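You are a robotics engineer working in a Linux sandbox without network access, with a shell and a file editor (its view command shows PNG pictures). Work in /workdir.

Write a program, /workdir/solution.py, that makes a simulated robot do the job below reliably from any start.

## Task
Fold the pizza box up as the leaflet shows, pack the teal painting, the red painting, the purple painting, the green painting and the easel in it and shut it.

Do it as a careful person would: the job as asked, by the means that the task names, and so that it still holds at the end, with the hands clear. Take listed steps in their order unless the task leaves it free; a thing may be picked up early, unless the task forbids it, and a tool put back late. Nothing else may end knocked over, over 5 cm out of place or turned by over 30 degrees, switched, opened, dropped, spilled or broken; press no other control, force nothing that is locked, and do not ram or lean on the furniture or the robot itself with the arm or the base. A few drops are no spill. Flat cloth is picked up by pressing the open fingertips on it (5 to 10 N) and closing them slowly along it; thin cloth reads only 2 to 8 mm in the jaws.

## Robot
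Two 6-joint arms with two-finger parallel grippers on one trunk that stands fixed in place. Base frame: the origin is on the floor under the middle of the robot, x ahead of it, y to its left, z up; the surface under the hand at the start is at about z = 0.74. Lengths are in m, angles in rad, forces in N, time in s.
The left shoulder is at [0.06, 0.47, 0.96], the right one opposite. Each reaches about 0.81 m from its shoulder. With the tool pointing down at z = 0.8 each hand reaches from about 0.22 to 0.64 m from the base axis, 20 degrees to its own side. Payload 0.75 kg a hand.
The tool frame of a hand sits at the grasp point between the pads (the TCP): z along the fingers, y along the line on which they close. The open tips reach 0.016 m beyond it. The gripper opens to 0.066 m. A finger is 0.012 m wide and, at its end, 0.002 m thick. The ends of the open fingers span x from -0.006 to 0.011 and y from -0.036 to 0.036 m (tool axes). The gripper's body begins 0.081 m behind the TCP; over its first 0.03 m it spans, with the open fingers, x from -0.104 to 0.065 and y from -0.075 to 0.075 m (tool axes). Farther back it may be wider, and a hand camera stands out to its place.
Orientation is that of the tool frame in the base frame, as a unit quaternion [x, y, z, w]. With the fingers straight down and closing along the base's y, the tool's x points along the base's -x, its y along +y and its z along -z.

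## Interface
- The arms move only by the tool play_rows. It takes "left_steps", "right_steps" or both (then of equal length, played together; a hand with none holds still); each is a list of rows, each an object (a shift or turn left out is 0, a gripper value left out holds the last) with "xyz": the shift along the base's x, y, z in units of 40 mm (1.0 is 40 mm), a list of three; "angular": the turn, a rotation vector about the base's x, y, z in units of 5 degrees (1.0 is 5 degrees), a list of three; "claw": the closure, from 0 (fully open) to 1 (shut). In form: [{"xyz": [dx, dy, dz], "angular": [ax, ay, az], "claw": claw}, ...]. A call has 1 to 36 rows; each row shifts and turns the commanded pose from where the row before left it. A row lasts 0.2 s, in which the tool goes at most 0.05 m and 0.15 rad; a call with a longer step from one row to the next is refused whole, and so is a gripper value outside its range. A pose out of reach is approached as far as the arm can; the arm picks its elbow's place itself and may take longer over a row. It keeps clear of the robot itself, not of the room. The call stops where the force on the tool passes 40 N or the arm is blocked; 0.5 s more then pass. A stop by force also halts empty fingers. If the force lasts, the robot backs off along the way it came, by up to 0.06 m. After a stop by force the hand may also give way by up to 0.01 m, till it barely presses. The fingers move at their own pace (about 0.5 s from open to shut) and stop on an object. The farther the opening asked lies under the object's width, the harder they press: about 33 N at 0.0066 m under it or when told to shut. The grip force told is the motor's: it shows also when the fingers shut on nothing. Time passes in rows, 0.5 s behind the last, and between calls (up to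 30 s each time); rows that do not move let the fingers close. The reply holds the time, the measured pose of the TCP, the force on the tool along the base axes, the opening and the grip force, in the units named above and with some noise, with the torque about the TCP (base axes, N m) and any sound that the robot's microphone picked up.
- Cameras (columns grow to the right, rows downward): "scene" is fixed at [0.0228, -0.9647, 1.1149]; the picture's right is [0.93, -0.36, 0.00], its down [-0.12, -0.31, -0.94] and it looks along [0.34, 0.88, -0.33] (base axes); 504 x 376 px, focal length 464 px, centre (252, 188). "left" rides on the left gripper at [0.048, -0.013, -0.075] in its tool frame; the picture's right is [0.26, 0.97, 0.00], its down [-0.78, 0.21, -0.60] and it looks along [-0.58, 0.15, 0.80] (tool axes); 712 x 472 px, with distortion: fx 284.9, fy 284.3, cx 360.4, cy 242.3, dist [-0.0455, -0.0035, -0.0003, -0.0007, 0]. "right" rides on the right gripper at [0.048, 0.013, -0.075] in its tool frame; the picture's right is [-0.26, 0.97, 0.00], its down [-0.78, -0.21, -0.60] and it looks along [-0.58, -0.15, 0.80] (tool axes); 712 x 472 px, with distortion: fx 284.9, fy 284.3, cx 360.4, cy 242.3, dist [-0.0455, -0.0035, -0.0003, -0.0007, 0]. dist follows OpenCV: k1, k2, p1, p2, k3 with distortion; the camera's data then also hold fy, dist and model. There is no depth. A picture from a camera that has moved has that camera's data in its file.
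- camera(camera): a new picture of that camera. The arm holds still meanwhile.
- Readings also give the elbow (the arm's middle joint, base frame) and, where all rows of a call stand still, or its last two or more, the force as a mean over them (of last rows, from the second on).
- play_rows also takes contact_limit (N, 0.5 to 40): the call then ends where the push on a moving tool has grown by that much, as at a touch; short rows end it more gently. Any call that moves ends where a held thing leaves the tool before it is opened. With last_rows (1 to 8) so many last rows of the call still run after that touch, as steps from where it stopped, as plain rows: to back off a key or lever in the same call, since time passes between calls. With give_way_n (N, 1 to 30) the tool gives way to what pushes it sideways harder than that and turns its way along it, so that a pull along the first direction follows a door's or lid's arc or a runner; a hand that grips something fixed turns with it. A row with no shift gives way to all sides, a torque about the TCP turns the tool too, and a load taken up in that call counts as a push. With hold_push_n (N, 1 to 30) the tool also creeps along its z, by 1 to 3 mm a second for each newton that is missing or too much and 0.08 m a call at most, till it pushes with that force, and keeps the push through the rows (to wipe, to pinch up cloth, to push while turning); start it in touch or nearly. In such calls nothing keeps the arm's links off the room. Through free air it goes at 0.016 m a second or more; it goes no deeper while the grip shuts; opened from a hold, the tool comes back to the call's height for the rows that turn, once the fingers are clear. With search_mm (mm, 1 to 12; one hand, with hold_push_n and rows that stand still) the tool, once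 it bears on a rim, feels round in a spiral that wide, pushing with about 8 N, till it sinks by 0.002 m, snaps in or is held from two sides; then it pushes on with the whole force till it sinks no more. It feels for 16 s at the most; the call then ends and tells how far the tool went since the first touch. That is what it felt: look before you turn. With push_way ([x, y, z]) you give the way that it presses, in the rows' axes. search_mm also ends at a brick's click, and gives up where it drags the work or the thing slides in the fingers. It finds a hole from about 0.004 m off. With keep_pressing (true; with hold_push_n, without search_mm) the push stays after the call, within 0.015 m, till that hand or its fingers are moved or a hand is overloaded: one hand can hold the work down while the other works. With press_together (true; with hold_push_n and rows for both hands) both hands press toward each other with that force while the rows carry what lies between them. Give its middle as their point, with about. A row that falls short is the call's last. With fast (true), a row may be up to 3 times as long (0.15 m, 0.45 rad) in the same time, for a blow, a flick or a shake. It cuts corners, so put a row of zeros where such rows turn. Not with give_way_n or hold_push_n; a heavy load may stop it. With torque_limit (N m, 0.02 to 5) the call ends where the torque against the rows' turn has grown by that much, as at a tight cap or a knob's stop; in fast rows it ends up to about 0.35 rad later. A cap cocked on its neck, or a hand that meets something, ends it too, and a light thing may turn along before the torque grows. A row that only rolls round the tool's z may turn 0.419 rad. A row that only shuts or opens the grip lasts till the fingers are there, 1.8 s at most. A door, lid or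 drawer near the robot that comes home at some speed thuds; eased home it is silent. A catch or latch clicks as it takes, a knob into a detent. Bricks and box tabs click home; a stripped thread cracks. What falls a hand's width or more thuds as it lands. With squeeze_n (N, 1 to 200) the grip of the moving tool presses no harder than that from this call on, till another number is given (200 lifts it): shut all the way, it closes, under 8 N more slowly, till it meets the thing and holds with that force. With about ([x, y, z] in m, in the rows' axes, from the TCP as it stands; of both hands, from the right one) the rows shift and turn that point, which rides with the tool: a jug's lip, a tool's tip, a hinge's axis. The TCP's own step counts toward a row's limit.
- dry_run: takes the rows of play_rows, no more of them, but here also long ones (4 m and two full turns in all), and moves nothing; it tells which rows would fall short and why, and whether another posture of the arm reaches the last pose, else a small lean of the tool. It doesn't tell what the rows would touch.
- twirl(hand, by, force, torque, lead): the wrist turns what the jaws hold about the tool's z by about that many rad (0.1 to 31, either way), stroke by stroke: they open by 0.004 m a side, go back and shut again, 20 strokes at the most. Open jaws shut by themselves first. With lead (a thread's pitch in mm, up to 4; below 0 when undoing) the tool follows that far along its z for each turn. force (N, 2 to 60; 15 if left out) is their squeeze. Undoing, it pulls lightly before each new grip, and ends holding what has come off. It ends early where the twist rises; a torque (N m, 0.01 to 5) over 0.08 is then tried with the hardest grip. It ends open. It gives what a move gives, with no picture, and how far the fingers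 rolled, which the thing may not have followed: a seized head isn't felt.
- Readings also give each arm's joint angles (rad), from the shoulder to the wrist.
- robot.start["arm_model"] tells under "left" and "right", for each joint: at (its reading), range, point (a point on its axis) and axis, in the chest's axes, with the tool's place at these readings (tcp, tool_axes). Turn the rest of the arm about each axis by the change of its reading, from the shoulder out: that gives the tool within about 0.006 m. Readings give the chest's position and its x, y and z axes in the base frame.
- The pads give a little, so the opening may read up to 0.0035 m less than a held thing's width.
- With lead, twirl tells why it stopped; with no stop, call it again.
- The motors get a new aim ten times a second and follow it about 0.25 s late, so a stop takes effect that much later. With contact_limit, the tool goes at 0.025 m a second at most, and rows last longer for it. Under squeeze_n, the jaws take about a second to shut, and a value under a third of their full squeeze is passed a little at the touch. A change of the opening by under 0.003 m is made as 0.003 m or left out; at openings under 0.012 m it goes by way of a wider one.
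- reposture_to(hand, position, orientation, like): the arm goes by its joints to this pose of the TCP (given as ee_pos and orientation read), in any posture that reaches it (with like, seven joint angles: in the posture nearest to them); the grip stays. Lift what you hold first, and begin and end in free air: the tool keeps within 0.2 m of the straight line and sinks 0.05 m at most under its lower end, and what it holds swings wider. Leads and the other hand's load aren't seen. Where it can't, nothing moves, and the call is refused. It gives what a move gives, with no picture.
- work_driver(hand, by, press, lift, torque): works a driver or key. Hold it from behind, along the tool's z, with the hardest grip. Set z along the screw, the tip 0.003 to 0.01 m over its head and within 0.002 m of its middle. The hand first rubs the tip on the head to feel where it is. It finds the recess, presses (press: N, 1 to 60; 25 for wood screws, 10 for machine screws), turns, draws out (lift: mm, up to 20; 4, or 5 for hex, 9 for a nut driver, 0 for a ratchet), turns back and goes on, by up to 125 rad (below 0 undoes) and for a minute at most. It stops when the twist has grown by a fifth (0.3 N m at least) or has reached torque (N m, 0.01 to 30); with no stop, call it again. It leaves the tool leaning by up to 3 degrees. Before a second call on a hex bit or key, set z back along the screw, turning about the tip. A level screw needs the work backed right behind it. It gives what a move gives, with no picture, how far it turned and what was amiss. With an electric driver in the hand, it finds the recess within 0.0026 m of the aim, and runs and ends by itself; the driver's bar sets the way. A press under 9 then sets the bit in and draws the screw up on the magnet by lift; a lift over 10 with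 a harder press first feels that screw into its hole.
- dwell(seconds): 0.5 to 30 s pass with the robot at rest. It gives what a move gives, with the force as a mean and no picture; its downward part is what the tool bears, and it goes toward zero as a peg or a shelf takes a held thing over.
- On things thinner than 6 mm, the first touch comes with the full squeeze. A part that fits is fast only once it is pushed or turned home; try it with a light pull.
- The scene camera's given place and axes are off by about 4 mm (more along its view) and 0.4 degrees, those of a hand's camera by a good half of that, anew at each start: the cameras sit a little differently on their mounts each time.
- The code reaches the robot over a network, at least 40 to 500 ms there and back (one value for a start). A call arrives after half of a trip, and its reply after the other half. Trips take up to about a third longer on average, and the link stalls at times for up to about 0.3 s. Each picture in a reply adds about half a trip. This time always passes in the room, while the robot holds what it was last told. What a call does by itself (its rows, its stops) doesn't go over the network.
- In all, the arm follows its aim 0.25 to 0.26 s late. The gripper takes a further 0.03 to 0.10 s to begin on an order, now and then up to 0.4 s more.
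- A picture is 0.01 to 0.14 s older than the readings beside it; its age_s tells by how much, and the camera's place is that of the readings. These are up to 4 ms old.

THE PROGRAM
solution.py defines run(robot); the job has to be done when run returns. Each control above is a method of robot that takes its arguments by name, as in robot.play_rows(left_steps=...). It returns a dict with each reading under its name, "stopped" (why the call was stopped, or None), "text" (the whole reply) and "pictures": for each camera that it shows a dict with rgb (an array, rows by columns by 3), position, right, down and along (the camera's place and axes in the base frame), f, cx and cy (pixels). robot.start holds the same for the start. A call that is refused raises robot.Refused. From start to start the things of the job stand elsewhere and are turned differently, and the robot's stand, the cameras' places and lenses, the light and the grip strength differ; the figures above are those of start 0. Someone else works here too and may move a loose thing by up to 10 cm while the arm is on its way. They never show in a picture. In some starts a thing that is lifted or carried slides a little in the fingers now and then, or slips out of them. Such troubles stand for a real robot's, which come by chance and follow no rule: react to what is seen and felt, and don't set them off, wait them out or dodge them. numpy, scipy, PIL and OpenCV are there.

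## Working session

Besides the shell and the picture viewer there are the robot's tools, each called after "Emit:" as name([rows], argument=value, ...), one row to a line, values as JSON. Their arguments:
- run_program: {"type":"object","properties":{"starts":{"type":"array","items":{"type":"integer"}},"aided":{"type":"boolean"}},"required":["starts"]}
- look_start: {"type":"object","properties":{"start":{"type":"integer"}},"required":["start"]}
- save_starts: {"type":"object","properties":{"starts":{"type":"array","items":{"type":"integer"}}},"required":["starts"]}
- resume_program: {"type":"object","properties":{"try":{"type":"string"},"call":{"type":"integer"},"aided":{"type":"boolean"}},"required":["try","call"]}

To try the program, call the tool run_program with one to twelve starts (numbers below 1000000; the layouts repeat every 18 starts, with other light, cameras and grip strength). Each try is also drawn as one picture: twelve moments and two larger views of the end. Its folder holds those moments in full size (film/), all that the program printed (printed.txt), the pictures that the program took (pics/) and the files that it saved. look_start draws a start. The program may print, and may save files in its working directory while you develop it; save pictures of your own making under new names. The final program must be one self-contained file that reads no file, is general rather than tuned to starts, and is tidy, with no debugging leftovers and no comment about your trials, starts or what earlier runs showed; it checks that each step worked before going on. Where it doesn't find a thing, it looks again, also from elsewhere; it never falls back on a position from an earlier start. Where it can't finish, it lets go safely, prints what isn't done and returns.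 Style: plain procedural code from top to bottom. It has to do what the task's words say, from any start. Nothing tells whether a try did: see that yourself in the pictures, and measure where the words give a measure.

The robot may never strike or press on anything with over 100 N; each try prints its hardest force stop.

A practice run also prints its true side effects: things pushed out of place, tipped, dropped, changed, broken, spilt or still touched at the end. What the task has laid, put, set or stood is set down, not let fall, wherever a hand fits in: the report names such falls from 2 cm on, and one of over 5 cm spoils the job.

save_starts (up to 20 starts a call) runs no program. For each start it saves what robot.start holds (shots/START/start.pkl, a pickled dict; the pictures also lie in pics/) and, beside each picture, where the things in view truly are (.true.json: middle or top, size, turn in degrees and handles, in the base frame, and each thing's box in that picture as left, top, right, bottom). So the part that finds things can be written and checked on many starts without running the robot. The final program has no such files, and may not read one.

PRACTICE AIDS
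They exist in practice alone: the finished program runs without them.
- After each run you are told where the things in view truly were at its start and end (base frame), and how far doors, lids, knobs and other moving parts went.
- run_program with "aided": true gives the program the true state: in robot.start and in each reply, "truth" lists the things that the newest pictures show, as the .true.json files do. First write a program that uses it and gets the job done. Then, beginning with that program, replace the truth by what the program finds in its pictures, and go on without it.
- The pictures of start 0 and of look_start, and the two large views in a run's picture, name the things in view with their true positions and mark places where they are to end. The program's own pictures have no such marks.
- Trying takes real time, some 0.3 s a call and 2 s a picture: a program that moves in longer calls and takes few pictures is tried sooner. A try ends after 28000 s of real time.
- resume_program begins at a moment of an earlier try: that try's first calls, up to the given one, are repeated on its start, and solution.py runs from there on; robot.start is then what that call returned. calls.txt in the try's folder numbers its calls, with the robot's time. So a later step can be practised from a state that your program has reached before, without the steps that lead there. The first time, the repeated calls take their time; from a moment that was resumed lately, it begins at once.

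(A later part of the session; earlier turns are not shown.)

```bash
cd /workdir; cat src/e_fold.py
```

```text
# ---------------------------------------------------------------- folding flaps

WIDTHS = {"side": 0.0482, "wing": 0.0392, "flap": 0.0407, "front": 0.0481, "top": 0.0067, "inner": 0.0463}


def ray(angle):
    return np.array([np.cos(np.radians(angle)), np.sin(np.radians(angle))])


def edge_of(job, name):
    """Distance and angle, seen from a flap's crease, of the edge by which the flap is lifted."""
    names = {"top": ("top", "inner"), "front": ("front", "top")}.get(name, (name,))
    angles = np.cumsum([job.folds[part] for part in names])
    edge = sum(WIDTHS[part.split()[-1]] * ray(angle) for part, angle in zip(names, angles))
    return np.linalg.norm(edge), np.degrees(np.arctan2(edge[1], edge[0]))


def crease_frame(job, name, along):
    """At a point of a crease (along: mm in the flat blank): the point on the card's inner face, the direction
    out toward the panel as if it were not folded, and the parent's inner normal."""
    panel = PANELS[name]
    rot, shift = panel_frames(job.place, job.folds)[panel.parent]
    point = panel.pivot + np.abs(panel.axis) * along / 1000 + [0, 0, CARD / 2]
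    return rot @ point + shift, rot @ np.cross(EZ, panel.axis), rot[:, 2]


def across(out, up, lean, sign, pitch=0.0, skew=0.0):
    """Tool rotation with the jaws closing along out (the tool's y times sign), the hand leaning inward by lean
    and along the crease by pitch. skew turns the low corner of the outer fingertip inward."""
    rot = deg(up, -skew * sign * np.sign(pitch)) @ np.column_stack([np.cross(sign * out, -up), sign * out, -up])
    return deg(np.cross(out, up), lean) @ rot @ deg(EY, pitch)


def tip_lever(rot, finger, opening):
    """From the TCP to the inner edge of a fingertip (finger: +1 or -1 along the tool's y), where that is lowest."""
    return rot @ [0.004 - 0.005 * np.clip(rot[2, 0] / 0.1, -1, 1), finger * opening / 2, TIP]


def by_finger(point, rot, finger, opening, force=np.zeros(3)):
    """The pose that puts a fingertip at a point, where it pushes with a force."""
    lever = tip_lever(rot, finger, opening)
    return pose(point - lever, rot, opening, np.r_[force, np.cross(lever, force)])


def bend_for(rest):
    """How far a crease has to be bent to come to rest at an angle."""
    return rest / 0.66 + 11


def jaw_for(width, inset, angle, lean):
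    """The opening at which the outer finger holds a flap at an angle, the inner one standing inset from the crease."""
    angle, lean = np.radians([angle, lean])
    edge = np.array([inset + width * np.cos(angle) + CARD / 2 * np.sin(angle),
                     width * np.sin(angle) - CARD / 2 * (1 + np.cos(angle))])
    by_edge = edge @ [np.cos(lean), np.sin(lean)] - 0.087 * max(edge @ [-np.sin(lean), np.cos(lean)], 0)
    if angle - lean < 1:
        return by_edge
    return max(by_edge, (CARD / 2 * (1 + np.cos(angle)) + inset * np.sin(angle)) / np.sin(angle - lean))


def stance(job, name, along, inset, hold):
    """Where the right hand's inner fingertip stands on a flap's parent, the outer one being beyond the flap."""
    crease, out, up = crease_frame(job, name, along)
    return SimpleNamespace(tip=crease - inset * out, out=out, up=up, hold=hold, trim=0.0, drag=0.0, lean=0.0)


def at(stand, lean, opening, press=0.0, push=0.0, height=0.0, roll=0):
    """The pose in a stance; the hand presses down and pushes inward with the given forces. roll: the lean's trend."""
    force = -(min(press - roll * stand.drag, press + 3, 24) + stand.trim * min(press / 10, 1)) * stand.up - push * stand.out
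    height += 0.002 * np.sin(np.radians(max(lean, 0)))     # the fingertip rolls onto its back edge
    return by_finger(stand.tip + height * stand.up, across(stand.out, stand.up, lean, *stand.hold, 4), -stand.hold[0],
                     opening, force)


def anchor(job, stand):
    """Moves the stance to where the inner fingertip has come to stand, and notes the hand's lean."""
    arm = job.arms["right"]
    pos, rot = true_pose(arm)
    slip = pos + tip_lever(rot, -stand.hold[0], arm.opening) - stand.tip
    stand.tip = stand.tip + slip - (slip @ stand.up) * stand.up
    stand.lean = np.degrees(np.arctan2(rot[:, 2] @ stand.out, -rot[:, 2] @ stand.up))


def trim(job, stand, press):
    """Corrects the downward force of a roll by the reading, which has to stay clear of the robot's force stop."""
    force = job.arms["right"].force
    wanted = min(press - stand.drag, np.sqrt(max(28 ** 2 - force[:2] @ force[:2], 300)))
    stand.trim = np.clip(stand.trim + (0.4 if wanted > force[2] else 0.8) * (wanted - force[2]), -14, 10)


def roomiest(options, room_of):
    """The first option that leaves an arm enough room, or else the one that leaves most: that room and the option."""
    rooms = []
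    for option in options:
        rooms.append(room_of(option))
        if rooms[-1] > 0.12:
            break
    return max(rooms), options[int(np.argmax(rooms))]


def best_hold(job, paths_for, pitches=(0, -10, 10, -20, 20, -30, 30), other=None, hand="right"):
    """The way round of the jaws and the least pitch of the hand that leave the arm room, and that room."""
    options = []
    for pitch in pitches:
        for sign in (1, -1):
            room = ease_of(job.arms[hand], paths_for((sign, pitch)), other)
            options.append((min(room, 0.12) - abs(pitch) / 300 + room / 100, (sign, pitch), room))
        if max(options)[2] > 0.12:
            break
    return max(options)[1:]


def with_jaws(path, opening=None, less=0.0):
    """The same poses with another jaw command."""
    return [pose(p.pos, p.rot, max(p.opening - less, 0) if opening is None else opening, p.wrench) for p in path]


def late_jaws(path):
    """The jaws answer sooner than the arm, so they get their commands a row later."""
    return [pose(p.pos, p.rot, q.opening, p.wrench) for p, q in zip(path + path[-1:], path[:1] + path)]


def press_down(job, stand, lean, opening, press, clear):
    """Sets the inner fingertip on the parent."""
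    above, ways = at(stand, lean, opening, height=0.005), [at(stand, lean, opening, height=h) for h in (clear, clear / 2)]
    for way in ways:
        way.pos += min(clear / 6, 0.008) * stand.out
    move(job, "right", *ways, above, step=0.01)
    settle(job, "right", above)
    move(job, "right", at(stand, lean, opening), *[at(stand, lean, opening, press)] * 2, step=0.004, free=False)
    stand.drag = friction_at(job.arms["right"], stand.tip, at(stand, 5, opening), at(stand, 20, opening))[2]


def let_go(job, stand, lean, opening, clear):
    """Lets a flap spring back while the inner fingertip still holds the box down, and lifts the hand off."""
    arm = job.arms["right"]
    for _ in range(2):
        press = 6 if job.reply["stopped"] else 15
        anchor(job, stand)
        start = at(stand, stand.lean, min(arm.opening + 0.003, JAW), press, roll=-1)
        path = [start] + between(start, at(stand, lean, opening, press - 2, roll=-1), 0.0025)
        if play(job, {"right": late_jaws(path + between(path[-1], at(stand, lean, opening), 0.005))}, free=False):
            break
    pos, rot = true_pose(arm)
    move(job, "right", pose(pos + 0.003 * EZ, rot, arm.opening), pose(pos + clear * unit(EZ - rot[:, 2]), rot, arm.opening),
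         step=0.012, squeeze_n=200)


def span_of(width, inset, angle, lean):
    """The opening after a roll to lean, if the flap's edge does not slip on the finger."""
    lean, rise = np.radians(lean), width * np.sin(np.radians(angle))
    bend = np.arcsin(min((rise + inset * np.sin(lean)) / width, 0.93))
    return inset * np.cos(lean) + width * np.cos(bend)


def pry_stroke(job, name, along, hold, stages):
    """Lifts a flap that lies flat, or nearly: the outer fingertip takes its edge along by friction, as the hand
    rolls inward. stages: for each part of the roll its last lean, the squeeze and the inward push."""
    arm, (width, angle), lean, press = job.arms["right"], edge_of(job, name), -3, 24
    stand = stance(job, name, along, JAW - 0.004 - width * np.cos(np.radians(angle)), hold)
    press_down(job, stand, lean, JAW, 8, width * np.sin(np.radians(angle)) + 0.012)
    stand.tip = stand.tip - 0.003 * stand.out
    play(job, {"right": with_jaws([at(stand, lean, JAW - 0.005, 8, 3)] * 4, JAW - 0.007)}, free=False, squeeze_n=8)
    anchor(job, stand)
    for share in (0.6, 0.85, 1):
        play(job, {"right": with_jaws([at(stand, lean, arm.opening, share * press, share * 4)] * 2, JAW - 0.007)}, free=False)
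        stand.trim -= max(arm.force[2] - share * press - 1, 0)
    inset = arm.opening - width * np.cos(np.radians(angle))
    for end, squeeze, push in stages:
        path = [at(stand, k, span_of(width, inset, angle, k + 3), press, push, roll=np.clip((k + 3) / 2, 0, 1))
                for k in np.r_[lean, lean, np.arange(lean, end, 1.0 if end < 15 else 1.4), end, end, end]]
        done = play(job, {"right": with_jaws(path, less=0.014)}, free=False, squeeze_n=squeeze)
        if not done or arm.opening < path[-1].opening - 0.011:
            say2(job, "slip %d" % end)
            break
        trim(job, stand, 28)
        lean = end
    else:
        path = [at(stand, k, arm.opening, 16, 2, roll=-1) for k in np.linspace(lean, lean / 3, 6)]
        play(job, {"right": with_jaws(path, arm.opening - 0.004)}, free=False, squeeze_n=6)
    let_go(job, stand, lean / 3, JAW, 0.045)


def lift_stroke(job, name, along, hold):
    """One fingertip presses on the parent, the other finger lies against the flap's edge, and the hand rolls inward."""
    arm, (width, angle), lean, press = job.arms["right"], edge_of(job, name), 40, 18
    rise, inset = width * np.sin(np.radians(angle)), min(JAW - 0.005 - jaw_for(width, 0, angle, 0), 0.024)
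    opening = min(jaw_for(width, inset, angle, 0) + 0.005, JAW)
    stand = stance(job, name, along, inset, hold)
    press_down(job, stand, -1, opening, press - 3, rise + 0.012)
    play(job, {"right": with_jaws([at(stand, -1, opening - 0.004, press, 2)] * 5, opening - 0.012)}, free=False, squeeze_n=6)
    inset = arm.opening - width * np.cos(np.radians(angle))
    for leans in np.array_split(np.r_[-1, np.arange(0, lean + 1, 2.5)], 2):
        path = [at(stand, k, span_of(width, inset, angle, k), press, 3, roll=np.clip(k / 2, 0, 1)) for k in leans]
        path = [pose(p.pos, p.rot, p.opening - np.interp(k, [10, 27.5], [0.006, 0.003]), p.wrench) for k, p in zip(leans, path)]
        if not play(job, {"right": path}, free=False, squeeze_n=10):
            break
        trim(job, stand, press + 2)
    say2(job, "lift %.0f" % (path[-1].opening * 1e3))
    let_go(job, stand, lean - 15, min(max(inset + width + 0.002, arm.opening + 0.004), JAW), 0.05)


def hook_stroke(job, name, along, hold, goal):
    """With one fingertip on the parent, the other pulls the standing flap over to the goal angle."""
    (width, angle), lean, press = edge_of(job, name), 42, 17
    inset = min(JAW - 0.005 - jaw_for(width, 0, angle, 0), width + 0.002)
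    opening = min(jaw_for(width, inset, angle, 0) + 0.005, JAW)
    stand = stance(job, name, along, inset, hold)
    press_down(job, stand, 0, opening, press, width + 0.012)
    for part in np.split(np.linspace(0, 1, 25)[1:], 3):
        stages = [(lean * min(1.3 * t, 1), angle + t * (goal - angle), t < 0.8) for t in part]
        path = [at(stand, k, min(jaw_for(width, inset, bent, k), opening), press, roll=roll) for k, bent, roll in stages]
        if not play(job, {"right": late_jaws(path)}, free=False):
            break
        trim(job, stand, press + 4)
    take_reply(job, job.robot.dwell(seconds=4))
    say2(job, "hook %.0f op %.1f" % (goal, path[-1].opening * 1e3))
    let_go(job, stand, 15, min(jaw_for(width, inset, 68, 15), JAW), 0.06)


def roll_hold(job, name, along, inset, lean, opening, **options):
    """best_hold for a stroke that rolls the hand to a lean."""
    def trial(hold):
        stand = stance(job, name, along, inset, hold)
        return [at(stand, 0, JAW, height=0.08), at(stand, -4, JAW), at(stand, lean, opening)]

    return best_hold(job, trial, **options)


def next_stroke(job, name, along, tries, goal):
    """The hold and the stroke that suit the angle at which a flap rests. tries: strokes that did not move it."""
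    (width, angle), effort = edge_of(job, name), (1, 1.18, 0.8, 1.35)[tries % 4]
    if angle < 18:
        shares = (((0.5, 0.65), (7, 1), (14, 1), (22, 0.8), (31, 0.55)) if angle < 3.5
                  else ((2, 0.5), (11, 0.7), (21, 0.62), (32, 0.45)))
        stages = [(lean, share * effort * 0.7 / width, max(11 * share * effort - 4.5, 4)) for lean, share in shares]
        for part in (stages, stages[:-1]):
            hold, room = roll_hold(job, name, along, 0.062 - width, part[-1][0], 0.055, **({"pitches": (0,)} if angle < 3.5 else {}))
            if room > 0:
                break
        return hold, room, lambda: pry_stroke(job, name, along, hold, part)
    if angle < 42:
        hold, room = roll_hold(job, name, along, 0.02, 40, 0.045)
        return hold, room, lambda: lift_stroke(job, name, along, hold)
    hold, room = roll_hold(job, name, along, width - 0.005, 42, 0.02)
    return hold, room, lambda: hook_stroke(job, name, along, hold, goal)


def moved(job, place, **folds):
    """The job as it would be with the box at another place, or folded otherwise."""
    return SimpleNamespace(**{**vars(job), "place": np.array(place, float), "folds": {**job.folds, **folds}})


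def flap_room(job, name, along):
    """The arm's room in the worst of the strokes that raise a flap."""
    return min(next_stroke(moved(job, job.place, **{name: angle}), name, along, 0, 0)[1] for angle in (0, 10, 30, 60))


def locate_flap(job, name, along, angles, spread):
    """Measures the box and the angle of a flap, from these first guesses, from above the place of the next stroke.
    A flap that stands is seen from farther inside, so that its edge shows against the table."""
    inset = 0.06 if min(angles) > 45 else 0.012
    hover = at(stance(job, name, along, inset, next_stroke(job, name, along, 0, 0)[0]), 0, JAW, height=0.09)
    loose = {side: 2.0 for side in ("far side", "near side") if job.folds[side] > 45 and job.folds["front"] < 45}
    locate(job, hover, [{name: angle} for angle in angles], {**loose, name: spread})
    return edge_of(job, name)[1]


def raise_flap(job, name, along, target, home=None):
    """Lifts a flap in strokes, and over-bends it, until it rests at the target angle.
    home: where to carry the box if the arm has no room."""
    goal, last, tries, hooks = bend_for(target) + 12, -9, 0, 0
    for _ in range(20):
        guesses = (job.folds[name],) if last < 0 else (55, 80, 95) if hooks else (3, 15, 30) if name == "top" else (5, 30, 55, 85)
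        angle = locate_flap(job, name, along, guesses, 0.5 if last < 0 else 25)
        if angle > target - 4 - 2 * max(hooks - 1, 0) and (hooks or target < 60):
            return
        hold, room, stroke = next_stroke(job, name, along, tries, goal)
        if room < 0.02 and home is not None and np.abs((job.place - home) / [0.008, 0.02, 0.05]).max() > 1:
            carry_box(job, home)
            continue
        tries = tries + 1 if angle < last + 2 else 0
        goal += min(target - angle, 4) / 0.66 if hooks else 0
        hold, room, stroke = next_stroke(job, name, along, tries, goal)
        print("--", name, hold, round(room, 2))
        if room < -0.1 or tries > 8:
            break
        last, hooks = angle, hooks + (angle >= 42)
        swing(job, "right", at(stance(job, name, along, 0.012, hold), 0, JAW, height=0.09))
        stroke()
    raise Failed("the %s could not be folded up" % name)


def on_panel(job, name, along, angle, reach, hold, opening, press=0.0):
    """The pose with the jaws on either face of a flap at an angle, the fingertips reach from the crease."""
    crease, out, up = crease_frame(job, name, along)
    rot = across(out, up, angle - 90, *hold)
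    radial = reach * (np.cos(np.radians(angle)) * out + np.sin(np.radians(angle)) * up)
    lever = rot @ [0.004, 0, TIP]
    return pose(crease - up * CARD / 2 + radial - lever, rot, opening, np.r_[-press * EZ, np.cross(lever - radial, -press * EZ)])


def clear_of_board(job, place, front):
    """A place, moved away from the board until the box is clear of it up to the y of front in the box frame."""
    place, rim = np.array(place, float), np.array([(x, y, 0) for x in np.linspace(-0.105, 0.105, 22) for y in (front - 0.05, front)])
    while off_board(job, rim @ box_frame(place)[0].T + box_frame(place)[1]).min() < 0:
        place[1] -= 0.002
    return place


def carry_box(job, place):
    """Takes the box by a standing side wall and slides it to a place (x, y, yaw)."""
    name = "far side" if job.folds["far side"] > 60 else "near side"
    width, angle = edge_of(job, name)[0], np.clip(job.folds[name], 75, 95)
    front = placed(SKIN, stacked_frames(np.zeros(3), job.folds))[:, 1].max() + 0.01
    stops = [moved(job, clear_of_board(job, job.place + t * (place - job.place), front)) for t in (0.25, 0.5, 0.75)] + [moved(job, place)]

    def grip(stop, hold, opening, reach=width - 0.02):
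        return on_panel(stop, name, -20, angle, reach, hold, opening)

    hold, room = best_hold(job, lambda hold: [grip(job, hold, 0, width + 0.02)] + [grip(stop, hold, 0) for stop in [job] + stops])
    for _ in range(3):
        locate(job, grip(job, hold, JAW, width + 0.045))
        swing(job, "right", grip(job, hold, JAW, width + 0.045))
        move(job, "right", grip(job, hold, 0.05, width + 0.015), grip(job, hold, 0.045), step=0.012)
        play(job, {"right": [grip(job, hold, 0.0)] * 8}, free=False, squeeze_n=25)
        held = job.arms["right"].opening > 0.001
        if held:
            move(job, "right", *[grip(stop, hold, 0.0) for stop in stops], step=0.01, free=False)
            job.place = np.array(place, float)
        move(job, "right", grip(job, hold, 0.04), grip(job, hold, 0.04, width + 0.03), step=0.01, squeeze_n=200)
        if held:
            return
    raise Failed("the box could not be taken by its wall")


def hold_down(job, hand, spots, press, tilts, headings=(0,), other=None):
    """Presses the box to the table with the shut fingertips, at the first of the spots (x, y) that leaves the arm room.
    The hand leans back by one of the tilts, toward its shoulder turned by one of the headings."""
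    def point(spot, tilt, heading, height, force=0):
        tip = in_box(job, *spot, 3)
        away = tip - job.arms[hand].points[1]
        rot = deg(EZ, np.degrees(np.arctan2(away[1], away[0])) + heading) @ deg(EY, -tilt) @ DOWN
        return by_finger(tip + height * EZ, rot, 0, 0.0, -force * EZ)

    room, hold = roomiest([(spot, tilt, heading) for tilt in tilts for spot in spots for heading in headings],
                          lambda hold: ease_of(job.arms[hand], [point(*hold, 0.05), point(*hold, 0)], other))
    swing(job, hand, point(*hold, 0.05))
    move(job, hand, point(*hold, 0.005), step=0.012)
    move(job, hand, point(*hold, 0), point(*hold, 0, press), step=0.004, free=False)
    say2(job, "hold %s %.2f" % (hold, room), hand)


def lift_off(job, hand, height=0.08):
    arm = job.arms[hand]
    pos, rot = true_pose(arm)
    move(job, hand, pose(pos + 0.002 * EZ, rot, arm.opening), pose(pos + height * EZ, rot, arm.opening), step=0.012)


def on_ear(job, name, angle, sign, opening, depth):
    """The pose with the jaws on either face of an ear at an angle, the fingertips depth below its upper edge.
    The hand is upright, and so draws the side wall upright."""
    side, end = (1 if "far" in name else -1), (1 if "front" in name else -1)
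    rot, angle = box_frame(job.place)[0], np.radians(angle)
    radial = rot @ [-side * np.sin(angle), end * np.cos(angle), 0]
    tip = in_box(job, side * 97.5, end * 88.2, 47.8) + 0.031 * radial - depth * EZ
    return by_finger(tip, np.column_stack([-sign * radial, sign * np.cross(EZ, radial), -EZ]), 0, opening)


def ear_bend(name):
    """How far an ear is bent. A back ear has to rest inside the back wall's crease, or it would wedge that wall down."""
    return 155 if "back" in name else 145


def ear_path(job, name):
    """The way round of the jaws for an ear, and the main poses of its folding."""
    angles = np.linspace(0, ear_bend(name), 6)
    paths = {sign: [on_ear(job, name, 0, sign, 0, -0.04)] + [on_ear(job, name, angle, sign, 0, 0.016) for angle in angles]
             for sign in (1, -1)}
    sign = max(paths, key=lambda sign: ease_of(job.arms["right"], paths[sign]))
    return sign, paths[sign]


def fold_ear(job, name):
    """Takes an ear by its faces, over-bends it, and turns it back to where it will rest."""
    arm, start, sign, goal = job.arms["right"], job.folds[name], ear_path(job, name)[0], ear_bend(name)
    rest = 0.66 * (goal - 18)
    swing(job, "right", on_ear(job, name, start, sign, 0.05, -0.04))
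    move(job, "right", on_ear(job, name, start, sign, 0.05, 0.016), step=0.012)
    play(job, {"right": [on_ear(job, name, start, sign, 0.0, 0.016)] * 6}, free=False, squeeze_n=25)
    play(job, {"right": [on_ear(job, name, angle, sign, 0.0, 0.016) for angle in np.r_[np.arange(start, goal, 5), goal, goal]]},
         free=False)
    take_reply(job, job.robot.dwell(seconds=3))
    say2(job, "turned")
    held = arm.opening > 0.001
    play(job, {"right": [on_ear(job, name, angle, sign, 0.0, 0.016) for angle in np.r_[np.arange(goal, rest + 1, -6), rest + 1]]
               + [on_ear(job, name, rest - 1, sign, 0.024, 0.016)] * 3}, free=False, squeeze_n=200)
    move(job, "right", on_ear(job, name, rest - 1, sign, 0.024, -0.04), step=0.012)
    job.folds[name] = rest if held else start


def folding_place(job):
    return clear_of_board(job, (0.398, -0.25, np.radians(-2)), 0.218)


def bring_box(job, place):
    """Carries the box to a place, unless it is near enough to it; tells if it did."""
    far = np.abs((job.place - place) / [0.012, 0.015, 0.07]).max() > 1
    if far:
        carry_box(job, place)
    return far


def fold_sides(job):
    """Both side walls up. The first is folded where the blank lies; by it the box is carried to a better place."""
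    first, along = max(((name, along) for along in (0, 40, -40) for name in ("far side", "near side")),
                       key=lambda choice: min(flap_room(job, *choice), 0.15) - abs(choice[1]) / 800)
    raise_flap(job, first, along, 87)
    bring_box(job, folding_place(job))
    raise_flap(job, "near side" if first == "far side" else "far side", 0, 87, folding_place(job))


def fold_ears(job):
    """All four ears in, while the left hand holds the blank down."""
    place = clear_of_board(job, (0.387, -0.245, np.radians(3)), 0.212)
    for names, spots in ((("far front ear", "far back ear", "near back ear"), [(-50, 176)]),
                         (("near front ear",), [(70, 183), (40, 183)])):
        for _ in range(3):
            todo = [name for name in names if job.folds[name] < 70]
            if not todo:
                break
            overview(job, free={"far side": 2, "near side": 2})
            if bring_box(job, place):
                overview(job, free={"far side": 2, "near side": 2})
            park(job, "right")
            hold_down(job, "left", spots, 15, (30, 35, 40, 44), (0, -8, -16, -25),
                      balls_along(job.arms["right"], ear_path(job, todo[0])[1]))
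            for name in todo:
                fold_ear(job, name)
            lift_off(job, "left")
            park(job, "left")
        if any(job.folds[name] < 70 for name in names):
            raise Failed("an ear could not be folded in")
```

```bash
cd /workdir; cat src/f_hem.py src/g_lid.py
```

```text
# ---------------------------------------------------------------- the front wall

def on_inner(front, top, inner, reach):
    """(y, z) in the box frame of a point on the inner wall's outer face, reach from its crease."""
    angles = np.cumsum([front, top, inner])
    return (mm(91.5, 1.5) + WIDTHS["front"] * ray(angles[0]) + WIDTHS["top"] * ray(angles[1]) + reach * ray(angles[2])
            + CARD / 2 * ray(angles[2] - 90))


def from_front(job, hold, tip, opening=0.0, force=(0, 0), lean=42, along=0):
    """The left hand's pose, leaning out over the front wall, with the lower fingertip at (y, z) in the box frame."""
    box_rot = box_frame(job.place)[0]
    return by_finger(in_box(job, along, *(1000 * tip)), across(box_rot[:, 1], EZ, -lean, *hold), hold[0], opening,
                     box_rot @ np.r_[0, force])


def fingertip(job, hand, finger):
    """(y, z) in the box frame of a fingertip's inner edge."""
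    pos, rot = true_pose(job.arms[hand])
    box_rot, origin = box_frame(job.place)
    return (box_rot.T @ (pos + tip_lever(rot, finger, job.arms[hand].opening) - origin))[1:]


def scoop(job, lean):
    """The left hand's way in, and its path from there, on which the lower finger swings the front wall upright.
    While that wall lies on the table, the finger gets under the inner wall, close to their crease."""
    def point(angle, radius, force=0.0):
        return from_front(job, (1, 0), mm(91.5, 1.5) + radius * ray(angle), JAW, force * ray(angle + 90), lean, -40)

    lying = job.folds["front"] < 18
    first = 5 + job.folds["front"] if lying else max(job.folds["front"] - 25, 10)
    radii, last = ((0.064, 0.058), 99) if lying else ((0.042, 0.036), 90)
    under, out = point(first, radii[0]), box_frame(job.place)[0][:, 1]
    way = [pose(under.pos + ahead * out + up * EZ, under.rot, JAW) for ahead, up in ((0.06, 0.07), (0.043, 0.011), (0.02, 0.006), (0, 0))]
    return way, [point(angle, np.interp(angle, [15, 60], radii), np.interp(angle, [first, first + 25], [0, 4]))
                 for angle in np.r_[np.arange(first, last, 3), last, last]]


def lay(job, lean):
    """The left hand's main poses as its upper finger lays the inner wall over the ears, while the lower one
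    keeps the front wall upright."""
    def point(y, z, opening, force, pitch):
        return from_front(job, (1, pitch), mm(y, z) + opening * ray(-lean), opening, force, lean, -68)

    wide, narrow = mm(38, 28) / ray(lean)[0]
    return [point(175, 64, wide, (0, 0), 0), point(120, 64, wide, (-1, 0), -4), point(80, 63, wide, (-5, -2), -10),
            point(56, 60, wide, (-4, -6), -10), point(65, 50, narrow, (-4, -8), -10), point(65, 46, narrow, (-3, -10), -10)]


def lay_over(job):
    """While the right hand holds the floor down, the left one creases the front wall, lays the inner wall over the ears
    and keeps it there. Tells if its fingertips have come to rest on those two walls."""
    room, lean = roomiest((41, 45, 49), lambda lean: min(ease_of(job.arms["left"], lay(job, lean)),
                                                         ease_of(job.arms["left"], scoop(job, lean)[1][::8])))
    print("scoop", lean, room)
    way, path = scoop(job, lean)
    hold_down(job, "right", [(-10, -35)], 22, (20,))
    swing(job, "left", way[0])
    done = move(job, "left", *way[1:], step=0.012)
    say2(job, "start", "left")
    done = done and play(job, {"left": path}, free=False)
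    say2(job, "scooped", "left")
    if done:
        retreat = [from_front(job, (1, 0), mm(y, z), JAW, lean=lean, along=x) for x, y, z in ((-40, 125, 64), (-50, 215, 66))]
        move(job, "left", *retreat, lay(job, lean)[0], step=0.008)
        say2(job, "back", "left")
    for point in lay(job, lean)[1:]:
        done = done and move(job, "left", point, step=0.003, free=False)
        say2(job, "over", "left")
    lift_off(job, "right", 0.09)
    return done and 0.036 < fingertip(job, "left", -1)[1] < 0.068


def straddle(job, angle, gap, press, height=0.0):
    """The right hand's pose with one fingertip on the inner wall, which has turned by angle in all, and the other
    finger before the front wall. At first the hand leans away from the left one."""
    lean, pitch = (np.interp(angle, [185, 205, 230], values) for values in ((-12, -3, 10), (20, 20, 8)))
    tip = on_inner(90, 90, angle - 180, 0.036)
    stand, span = stance(job, "front", 48, 0, (1, pitch)), mm(93, 50) - tip
    stand.tip = in_box(job, 48, *(1000 * tip))
    opening = max(span @ ray(lean) - 0.087 * max(span @ ray(lean + 90), 0), span[0] / ray(lean)[0]) + gap
    return at(stand, lean, min(opening, JAW), press, height=height)


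def back_off(job, hand):
    """Draws a hand back along its fingers, and a little up."""
    pos, rot = true_pose(job.arms[hand])
    move(job, hand, pose(pos + 0.005 * EZ - 0.004 * rot[:, 2], rot), pose(pos + 0.01 * EZ - 0.09 * rot[:, 2], rot), step=0.012)


def slide_tabs_in(job):
    """With the two walls shut in its jaws, the right hand slides down along them, which takes the tabs into their slots."""
    arm = job.arms["right"]
    play(job, {"right": with_jaws([straddle(job, 270, 0, 8)] * 5, 0)}, free=False, squeeze_n=200)
    say2(job, "shut")
    pos, rot = true_pose(arm)
    for squeeze, press in ((9, 8), (9, 14), (9, 20), (12, 25)):
        if job.clicked or fingertip(job, "right", -1)[1] < 0.008:
            break
        pos[2] = true_pose(arm)[0][2]
        play(job, {"right": [pose(pos, rot, 0.0, np.r_[-press * EZ, 0, 0, 0])] * 5}, free=False, squeeze_n=squeeze)
        say2(job, "slide %d" % press)


def squeeze_wall(job):
    """The right hand takes the inner wall over from the left, and draws it against the front wall."""
    def turning(first, last, gaps, press):
        return {"right": [straddle(job, angle, np.interp(angle, [first, last - 5], gaps), min(angle - 182, press))
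                          for angle in np.r_[np.arange(first, last, 2.5), last, last]]}

    arm = job.arms["right"]
    swing(job, "right", straddle(job, 185, 0.016, 0, 0.045))
    move(job, "right", straddle(job, 185, 0.016, 0, 0.008), step=0.012)
    done = play(job, turning(185, 205, (0.016, 0), 8), free=False, squeeze_n=25)
    say2(job, "205")
    back_off(job, "left")
    done = done and play(job, turning(205, 271, (-0.002, -0.002), 8), free=False)
    say2(job, "271")
    if done and 0.007 < arm.opening < 0.024 and fingertip(job, "right", -1)[1] < 0.032:
        slide_tabs_in(job)
    pos, rot = true_pose(arm)
    pos, inward = pos + 0.003 * EZ, -box_frame(job.place)[0][:, 1]
    play(job, {"right": [pose(pos, rot, min(arm.opening + wider, JAW)) for wider in (0.005, 0.011, 0.017, 0.017)]}, free=False, squeeze_n=200)
    if not job.clicked:
        move(job, "right", pose(pos + 0.02 * EZ + 0.005 * inward, rot, JAW), pose(pos + 0.06 * EZ + 0.02 * inward, rot, JAW), step=0.006)
    lift_off(job, "right")


def press_tabs(job, along):
    """Presses on the top of the front wall, so that the tabs go all the way into their slots."""
    def point(height, force=0):
        rot = box_frame(job.place)[0] @ deg(EY, -15) @ deg(EZ, 90) @ DOWN
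        return by_finger(in_box(job, along, 86, 52) + height * EZ, rot, 0, 0.0, -force * EZ)

    swing(job, "right", point(0.04))
    move(job, "right", point(0.006), step=0.012)
    settle(job, "right", point(0.006))
    for force in (10, 19, 24, 28):
        done = move(job, "right", point(0, force), step=0.004, free=False)
        say2(job, "tabs %d" % force)
        if not done or job.arms["right"].force[2] > 27 or abs(fingertip(job, "right", 0)[1] - 0.052) > 0.006:
            break
    lift_off(job, "right", 0.05)


def locate_front(job, states, spread):
    """Measures the box, and how its front wall, the wall's top and the inner wall rest, from these first guesses."""
    hover = at(stance(job, "front", 0, 0.0, (1, 0)), 0, JAW, height=0.11)
    locate(job, hover, [dict(zip(("front", "top", "inner"), state)) for state in states], dict(front=spread, top=spread))


def fold_front(job):
    """The front wall up, and its top and the inner wall rolled over the ears until the tabs sit in their slots."""
    home, sprung = (90, 82, 98), [(0, 32, 1), (10, 60, 2), (30, 45, 3), (50, 45, 10), (51, 52, 58)]
    if job.folds["top"] < 25:
        raise_flap(job, "top", 0, 31, folding_place(job))
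        checkpoint(job, "top")
    job.clicked = False
    for _ in range(5):
        bring_box(job, clear_of_board(job, (0.372, -0.235, 0), 0.18))
        locate_front(job, [[job.folds[name] for name in ("front", "top", "inner")]], 2)
        if lay_over(job):
            job.folds.update(front=90.0, top=65.0, inner=30.0)
            squeeze_wall(job)
        else:
            back_off(job, "left")
        park(job, "left")
        locate_front(job, [home] if job.clicked else [home] + sprung, 0.5 if job.clicked else 10)
        for along in (0, 50, -50):
            if job.folds["front"] > 75:
                press_tabs(job, along)
            if job.clicked:
                job.folds.update(dict.fromkeys(("front", "top", "inner", "far side", "near side", "far front ear", "near front ear"), 89.5))
                return
        if job.folds["front"] > 75:
            locate_front(job, sprung[3:], 5)
    raise Failed("the tabs did not click into their slots")


# ---------------------------------------------------------------- the lid

def fold_wings(job):
    """The lid's two wings up, a little past upright so that they will pass inside the walls, and its flap most of the way."""
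    for name, along, target, x, yaw in (("far wing", -225, 94, 0.375, -3), ("near wing", -225, 94, 0.385, 4), ("flap", 0, 68, 0.385, 4)):
        place = clear_of_board(job, (x, -0.18, np.radians(yaw)), 0.1)
        bring_box(job, place)
        raise_flap(job, name, along, target, place)
        checkpoint(job, name)


def on_lid(back, lid, reach, inside=0.0):
    """(y, z) in the box frame of a point of the lid, reach from its crease."""
    return mm(-91.5, 1.5) + 0.0481 * ray(180 - back) + reach * ray(180 - back - lid) + inside * ray(90 - back - lid)


def shared(angle):
    """How the back wall's crease and the lid's share a turn of the lid."""
    lid = max(min(angle / 3, 13), angle - 89)
    return angle - lid, lid


def lift_lid(job, end):
    """Pinches the lid's flap and lifts the lid, so that it stays far enough off the table to get behind it."""
    out, flap = -box_frame(job.place)[0][:, 1], job.folds["flap"]

    def grip(angle, hold, opening, reach=0.018):
        point = on_lid(*shared(angle), 0.174) + reach * ray(180 - angle - flap)
        return by_finger(in_box(job, 0, *(1000 * point)), across(out, EZ, flap - 90 + 0.95 * angle, *hold), 0, opening)

    start = job.folds["back"] + job.folds["lid"]
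    hold, room = best_hold(job, lambda hold: [grip(start, hold, 0, 0.08)] + [grip(a, hold, 0) for a in np.linspace(start, end, 5)],
                           other=balls_now(job, "left"))
    swing(job, "right", grip(start, hold, 0.03, 0.08))
    move(job, "right", grip(start, hold, 0.03), step=0.012)
    play(job, {"right": [grip(start, hold, 0)] * 8}, free=False, squeeze_n=25)
    play(job, {"right": [grip(a, hold, 0) for a in np.arange(start + 2, end + 1, 2)]}, free=False)
    take_reply(job, job.robot.dwell(seconds=3))
    say2(job, "lifted")
    play(job, {"right": [grip(a, hold, 0) for a in np.arange(end, 29, -3)]}, free=False)
    play(job, {"right": [grip(30, hold, 0.04)] * 3}, free=False, squeeze_n=200)
    move(job, "right", grip(30, hold, 0.04, 0.08), step=0.012)


def behind_lid(job, angle, hold, back_off=0.02, push=2.0, opening=0.0, folds=None):
    """The pose with the right hand's front fingertip on the lid's outer face, back_off from its end.
    While the lid is low, the lid's end rides on the finger's slope instead."""
    rot = box_frame(job.place)[0]
    lean = np.interp(angle, [64, 110, 160], [50, 22, 15])
    tip = on_lid(*(folds or shared(angle)), 0.1755, -CARD / 2) - back_off * ray(min(180 - angle, 66 + lean)) - mm(2, 0)
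    return by_finger(in_box(job, 0, *(1000 * tip)), across(-rot[:, 1], EZ, -lean, *hold), -hold[0], opening,
                     push * rot @ np.r_[0, ray(90 - angle)])


def get_behind_lid(job, hold):
    back = -box_frame(job.place)[0][:, 1]
    point = behind_lid(job, job.folds["back"] + job.folds["lid"], hold, push=0, folds=(job.folds["back"], job.folds["lid"]))
    swing(job, "right", pose(point.pos + 0.05 * back + 0.1 * EZ, point.rot, 0.0))
    move(job, "right", pose(point.pos + 0.035 * back, point.rot, 0.0), point, step=0.012)


def bend_lid(job):
    """Pushes the lid upright from behind, and eases it back."""
    start = job.folds["back"] + job.folds["lid"]
    hold = best_hold(job, lambda hold: [behind_lid(job, angle, hold) for angle in np.linspace(start, 99, 6)],
                     other=balls_now(job, "left"))[0]
    get_behind_lid(job, hold)
    play(job, {"right": [behind_lid(job, angle, hold) for angle in np.arange(start + 2, 100, 2)]}, free=False)
    take_reply(job, job.robot.dwell(seconds=3))
    say2(job, "upright")
    play(job, {"right": [behind_lid(job, angle, hold, push=0) for angle in np.arange(98, 30, -3)]}, free=False)
    pos, rot = true_pose(job.arms["right"])
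    move(job, "right", pose(pos - 0.04 * box_frame(job.place)[0][:, 1] + 0.03 * EZ, rot, 0.0))


def locate_lid(job, *states):
    """Measures the box and the angle at which its lid rests, from first guesses of the back wall's and the lid's folds."""
    overview(job, [dict(back=back, lid=lid) for back, lid in states], dict(back=10, lid=4, flap=4))
    return job.folds["back"] + job.folds["lid"]


def packing_place(job):
    return clear_of_board(job, (np.clip(job.edge + 0.07, 0.35, 0.37), -0.185, 0), 0.1)


def crease_back(job):
    """Creases the back wall while the left hand can still hold the empty floor down; the lid then stays half open."""
    bring_box(job, packing_place(job))
    for _ in range(5):
        angle = locate_lid(job, (1, 1), (23, 2), (33, 10))
        if angle > 33:
            return
        park(job, "right")
        hold_down(job, "left", [(-30, 15), (-55, 15)], 15, (30, 35, 40))
        if angle < 18:
            lift_lid(job, 74)
        else:
            bend_lid(job)
        lift_off(job, "left", 0.1)
        park(job, "left")
    raise Failed("the lid could not be raised")


def astride(job, hold, angle, forward, down):
    """The right hand's pose with one fingertip behind the back wall and the other on the lid, which stands at an angle."""
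    box_rot, lean = box_frame(job.place)[0], 42.5 - 0.88 * (angle - 150)
    rot, force = across(-box_rot[:, 1], EZ, -lean, *hold), down * box_rot @ np.r_[0, ray(90 - angle)]
    point = by_finger(in_box(job, 0, -94, 34), rot, hold[0], 0.063, forward * box_rot[:, 1])
    point.wrench = point.wrench + np.r_[force, np.cross(tip_lever(rot, -hold[0], 0.063), force)]
    return point


def on_flap(angle, flap):
    """(y, z) of the point of the flap's outer face where the finger pushes it, the lid standing at an angle."""
    return on_lid(86, angle - 86, 0.174) + 0.023 * ray(180 - angle - flap) - CARD / 2 * ray(90 - angle - flap)


def push_lid_over(job):
    """The right hand gets behind the lid and pushes it over, coming down to its hinge; returns its hold."""
    def point(angle, hold):
        back_off = np.interp(angle, [85, 130, 148], [0.02, 0.07, 0.125])
        return behind_lid(job, angle, hold, back_off, 0.28 / (0.1755 - back_off), np.interp(angle, [100, 140], [0, 0.063]))

    start = job.folds["back"] + job.folds["lid"]
    hold, room = best_hold(job, lambda hold: [point(angle, hold) for angle in np.linspace(start, 148, 9)]
                           + [astride(job, hold, angle, 0, 0) for angle in (150, 180)], other=balls_now(job, "left"))
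    print("push", hold, room)
    get_behind_lid(job, hold)
    play(job, {"right": [point(angle, hold) for angle in np.r_[np.arange(start + 1, 130, 1.5), 130:149]]}, free=False)
    move(job, "right", astride(job, hold, 150, 1, 6), step=0.005, free=False)
    return hold


def tuck_flap(job, left, right):
    """The left hand takes the lid by its corner, bends the flap in against the right hand, and leads it into the box.
    If its finger slides off the flap, it backs away."""
    rest, heel, lead = job.folds["flap"], fingertip(job, "right", right[0])[0], np.zeros(2)
    pos, rot = true_pose(job.arms["left"])
    ready = from_front(job, left, on_flap(150, rest) + mm(8, 12), 0.031)
    move(job, "left", pose(pos + 0.003 * EZ, rot, 0.0), from_front(job, left, mm(135, 70)),
         from_front(job, left, mm(135, 150), 0.031), ready, step=0.012)
    settle(job, "left", ready); tell(job, "ready", left, right)
    stages = np.array([(148, rest - 4), (155, rest + 4), (158, 82), (160, 96), (162, 102), (167, 102), (172, 101), (173, 100)])
    for last, stage in zip(stages, stages[1:]):
        paths, shift = {"left": [], "right": []}, [fingertip(job, "right", right[0])[0] - heel, 0]
        for angle, flap in np.vstack([np.linspace(last, stage, 3 + int(np.abs((stage - last) / [1, 3]).max()))[1:], stage]):
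            push = 9 * np.clip((flap - rest) / 40, 0, 1)
            paths["left"].append(from_front(job, left, on_flap(angle, flap) + shift + lead, 0.031, push * ray(90 - angle - flap) - [0, 1.5]))
            paths["right"].append(astride(job, right, 150, 1 + 0.7 * push, np.interp(angle, [150, 160], [6, 2])))
        play(job, paths, free=False)
        miss = on_flap(*stage) + [fingertip(job, "right", right[0])[0] - heel, 0] - fingertip(job, "left", left[0])
        lead = np.clip(lead + 0.6 * miss, -0.012, 0.012)
        tell(job, "%d/%d" % tuple(stage) + " m%.0f" % (1e3 * np.linalg.norm(miss)), left, right)
        if np.linalg.norm(miss) > 0.025 or force_abort(job, stage):
            move(job, "left", from_front(job, left, mm(140, 110), 0.031), step=0.006, free=False)
            return
    play(job, {"right": [astride(job, right, angle, 5, np.interp(angle, [160, 174], [2, 9])) for angle in range(152, 178, 2)]},
         free=False)
    tell(job, "held", left, right)
    tip = fingertip(job, "left", left[0])
    play(job, {"left": path_through(job, "left", [from_front(job, left, tip + mm(*step), 0.036) for step in ((12, 4), (24, 14))], 0.004),
               "right": [astride(job, right, *stage) for stage in np.linspace((176, 5, 9), (180, 1, 12), 5)]}, free=False)
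    tell(job, "let go", left, right)
    job.place = job.place + np.r_[box_frame(job.place)[0][:2, 1] * (fingertip(job, "right", right[0])[0] - heel + 0.003), 0]
    move(job, "left", from_front(job, left, mm(100, 110), 0.036), from_front(job, left, mm(62, 100)), step=0.012)
    move(job, "left", from_front(job, left, mm(62, 70), 0, (0, -4)), from_front(job, left, mm(62, 53), 0, (0, -14)), step=0.004, free=False)
    tell(job, "pressed", left, right)


def shut_box(job):
    left, room = best_hold(job, lambda hold: [from_front(job, hold, mm(*tip)) for tip in ((135, 150), (60, 100), (60, 50))], hand="left")
    print("left", left, room)
    swing(job, "left", from_front(job, left, mm(84, 130)))
    move(job, "left", from_front(job, left, mm(84, 57)), step=0.012)
    settle(job, "left", from_front(job, left, mm(84, 57)))
    move(job, "left", from_front(job, left, mm(84, 52)), from_front(job, left, mm(84, 52), 0, (-2, -16)), step=0.004, free=False)
    say2(job, "anchor", "left")
    right = push_lid_over(job)
    tuck_flap(job, left, right)
    pos, rot = true_pose(job.arms["right"])
    back = -box_frame(job.place)[0][:, 1]
    move(job, "right", pose(pos + 0.01 * back + 0.005 * EZ, rot, JAW), pose(pos + 0.03 * back + 0.08 * EZ, rot, JAW), step=0.012)
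    take_reply(job, job.robot.dwell(seconds=3))
    lift_off(job, "left", 0.1)
    tell(job, "off", left, right)


def shows_contents(job):
    """Whether a painting can be seen in the box from above."""
    view = view_from(job, "right", viewpoint(in_box(job, 0, -70, 0), 0.36, 0, 0, JAW))
    return any(find_thing(job, view, name, in_box(job, 0, 0, 0), 0.1).score > 0.55 for name in THINGS if name != "easel")


def close_box(job):
    """Shuts the lid with its flap and wings inside the walls, and sees that it stays shut."""
    bring_box(job, packing_place(job))
    locate_lid(job, (job.folds["back"], job.folds["lid"]))
    for _ in range(4):
        park(job, "right")
        shut_box(job)
        park(job, "left")
        if shows_contents(job):
            locate_lid(job, (49, 39), (51, 55))
        elif locate_lid(job, (89, 91)) > 161:
            return
    raise Failed("the lid did not stay shut")
```

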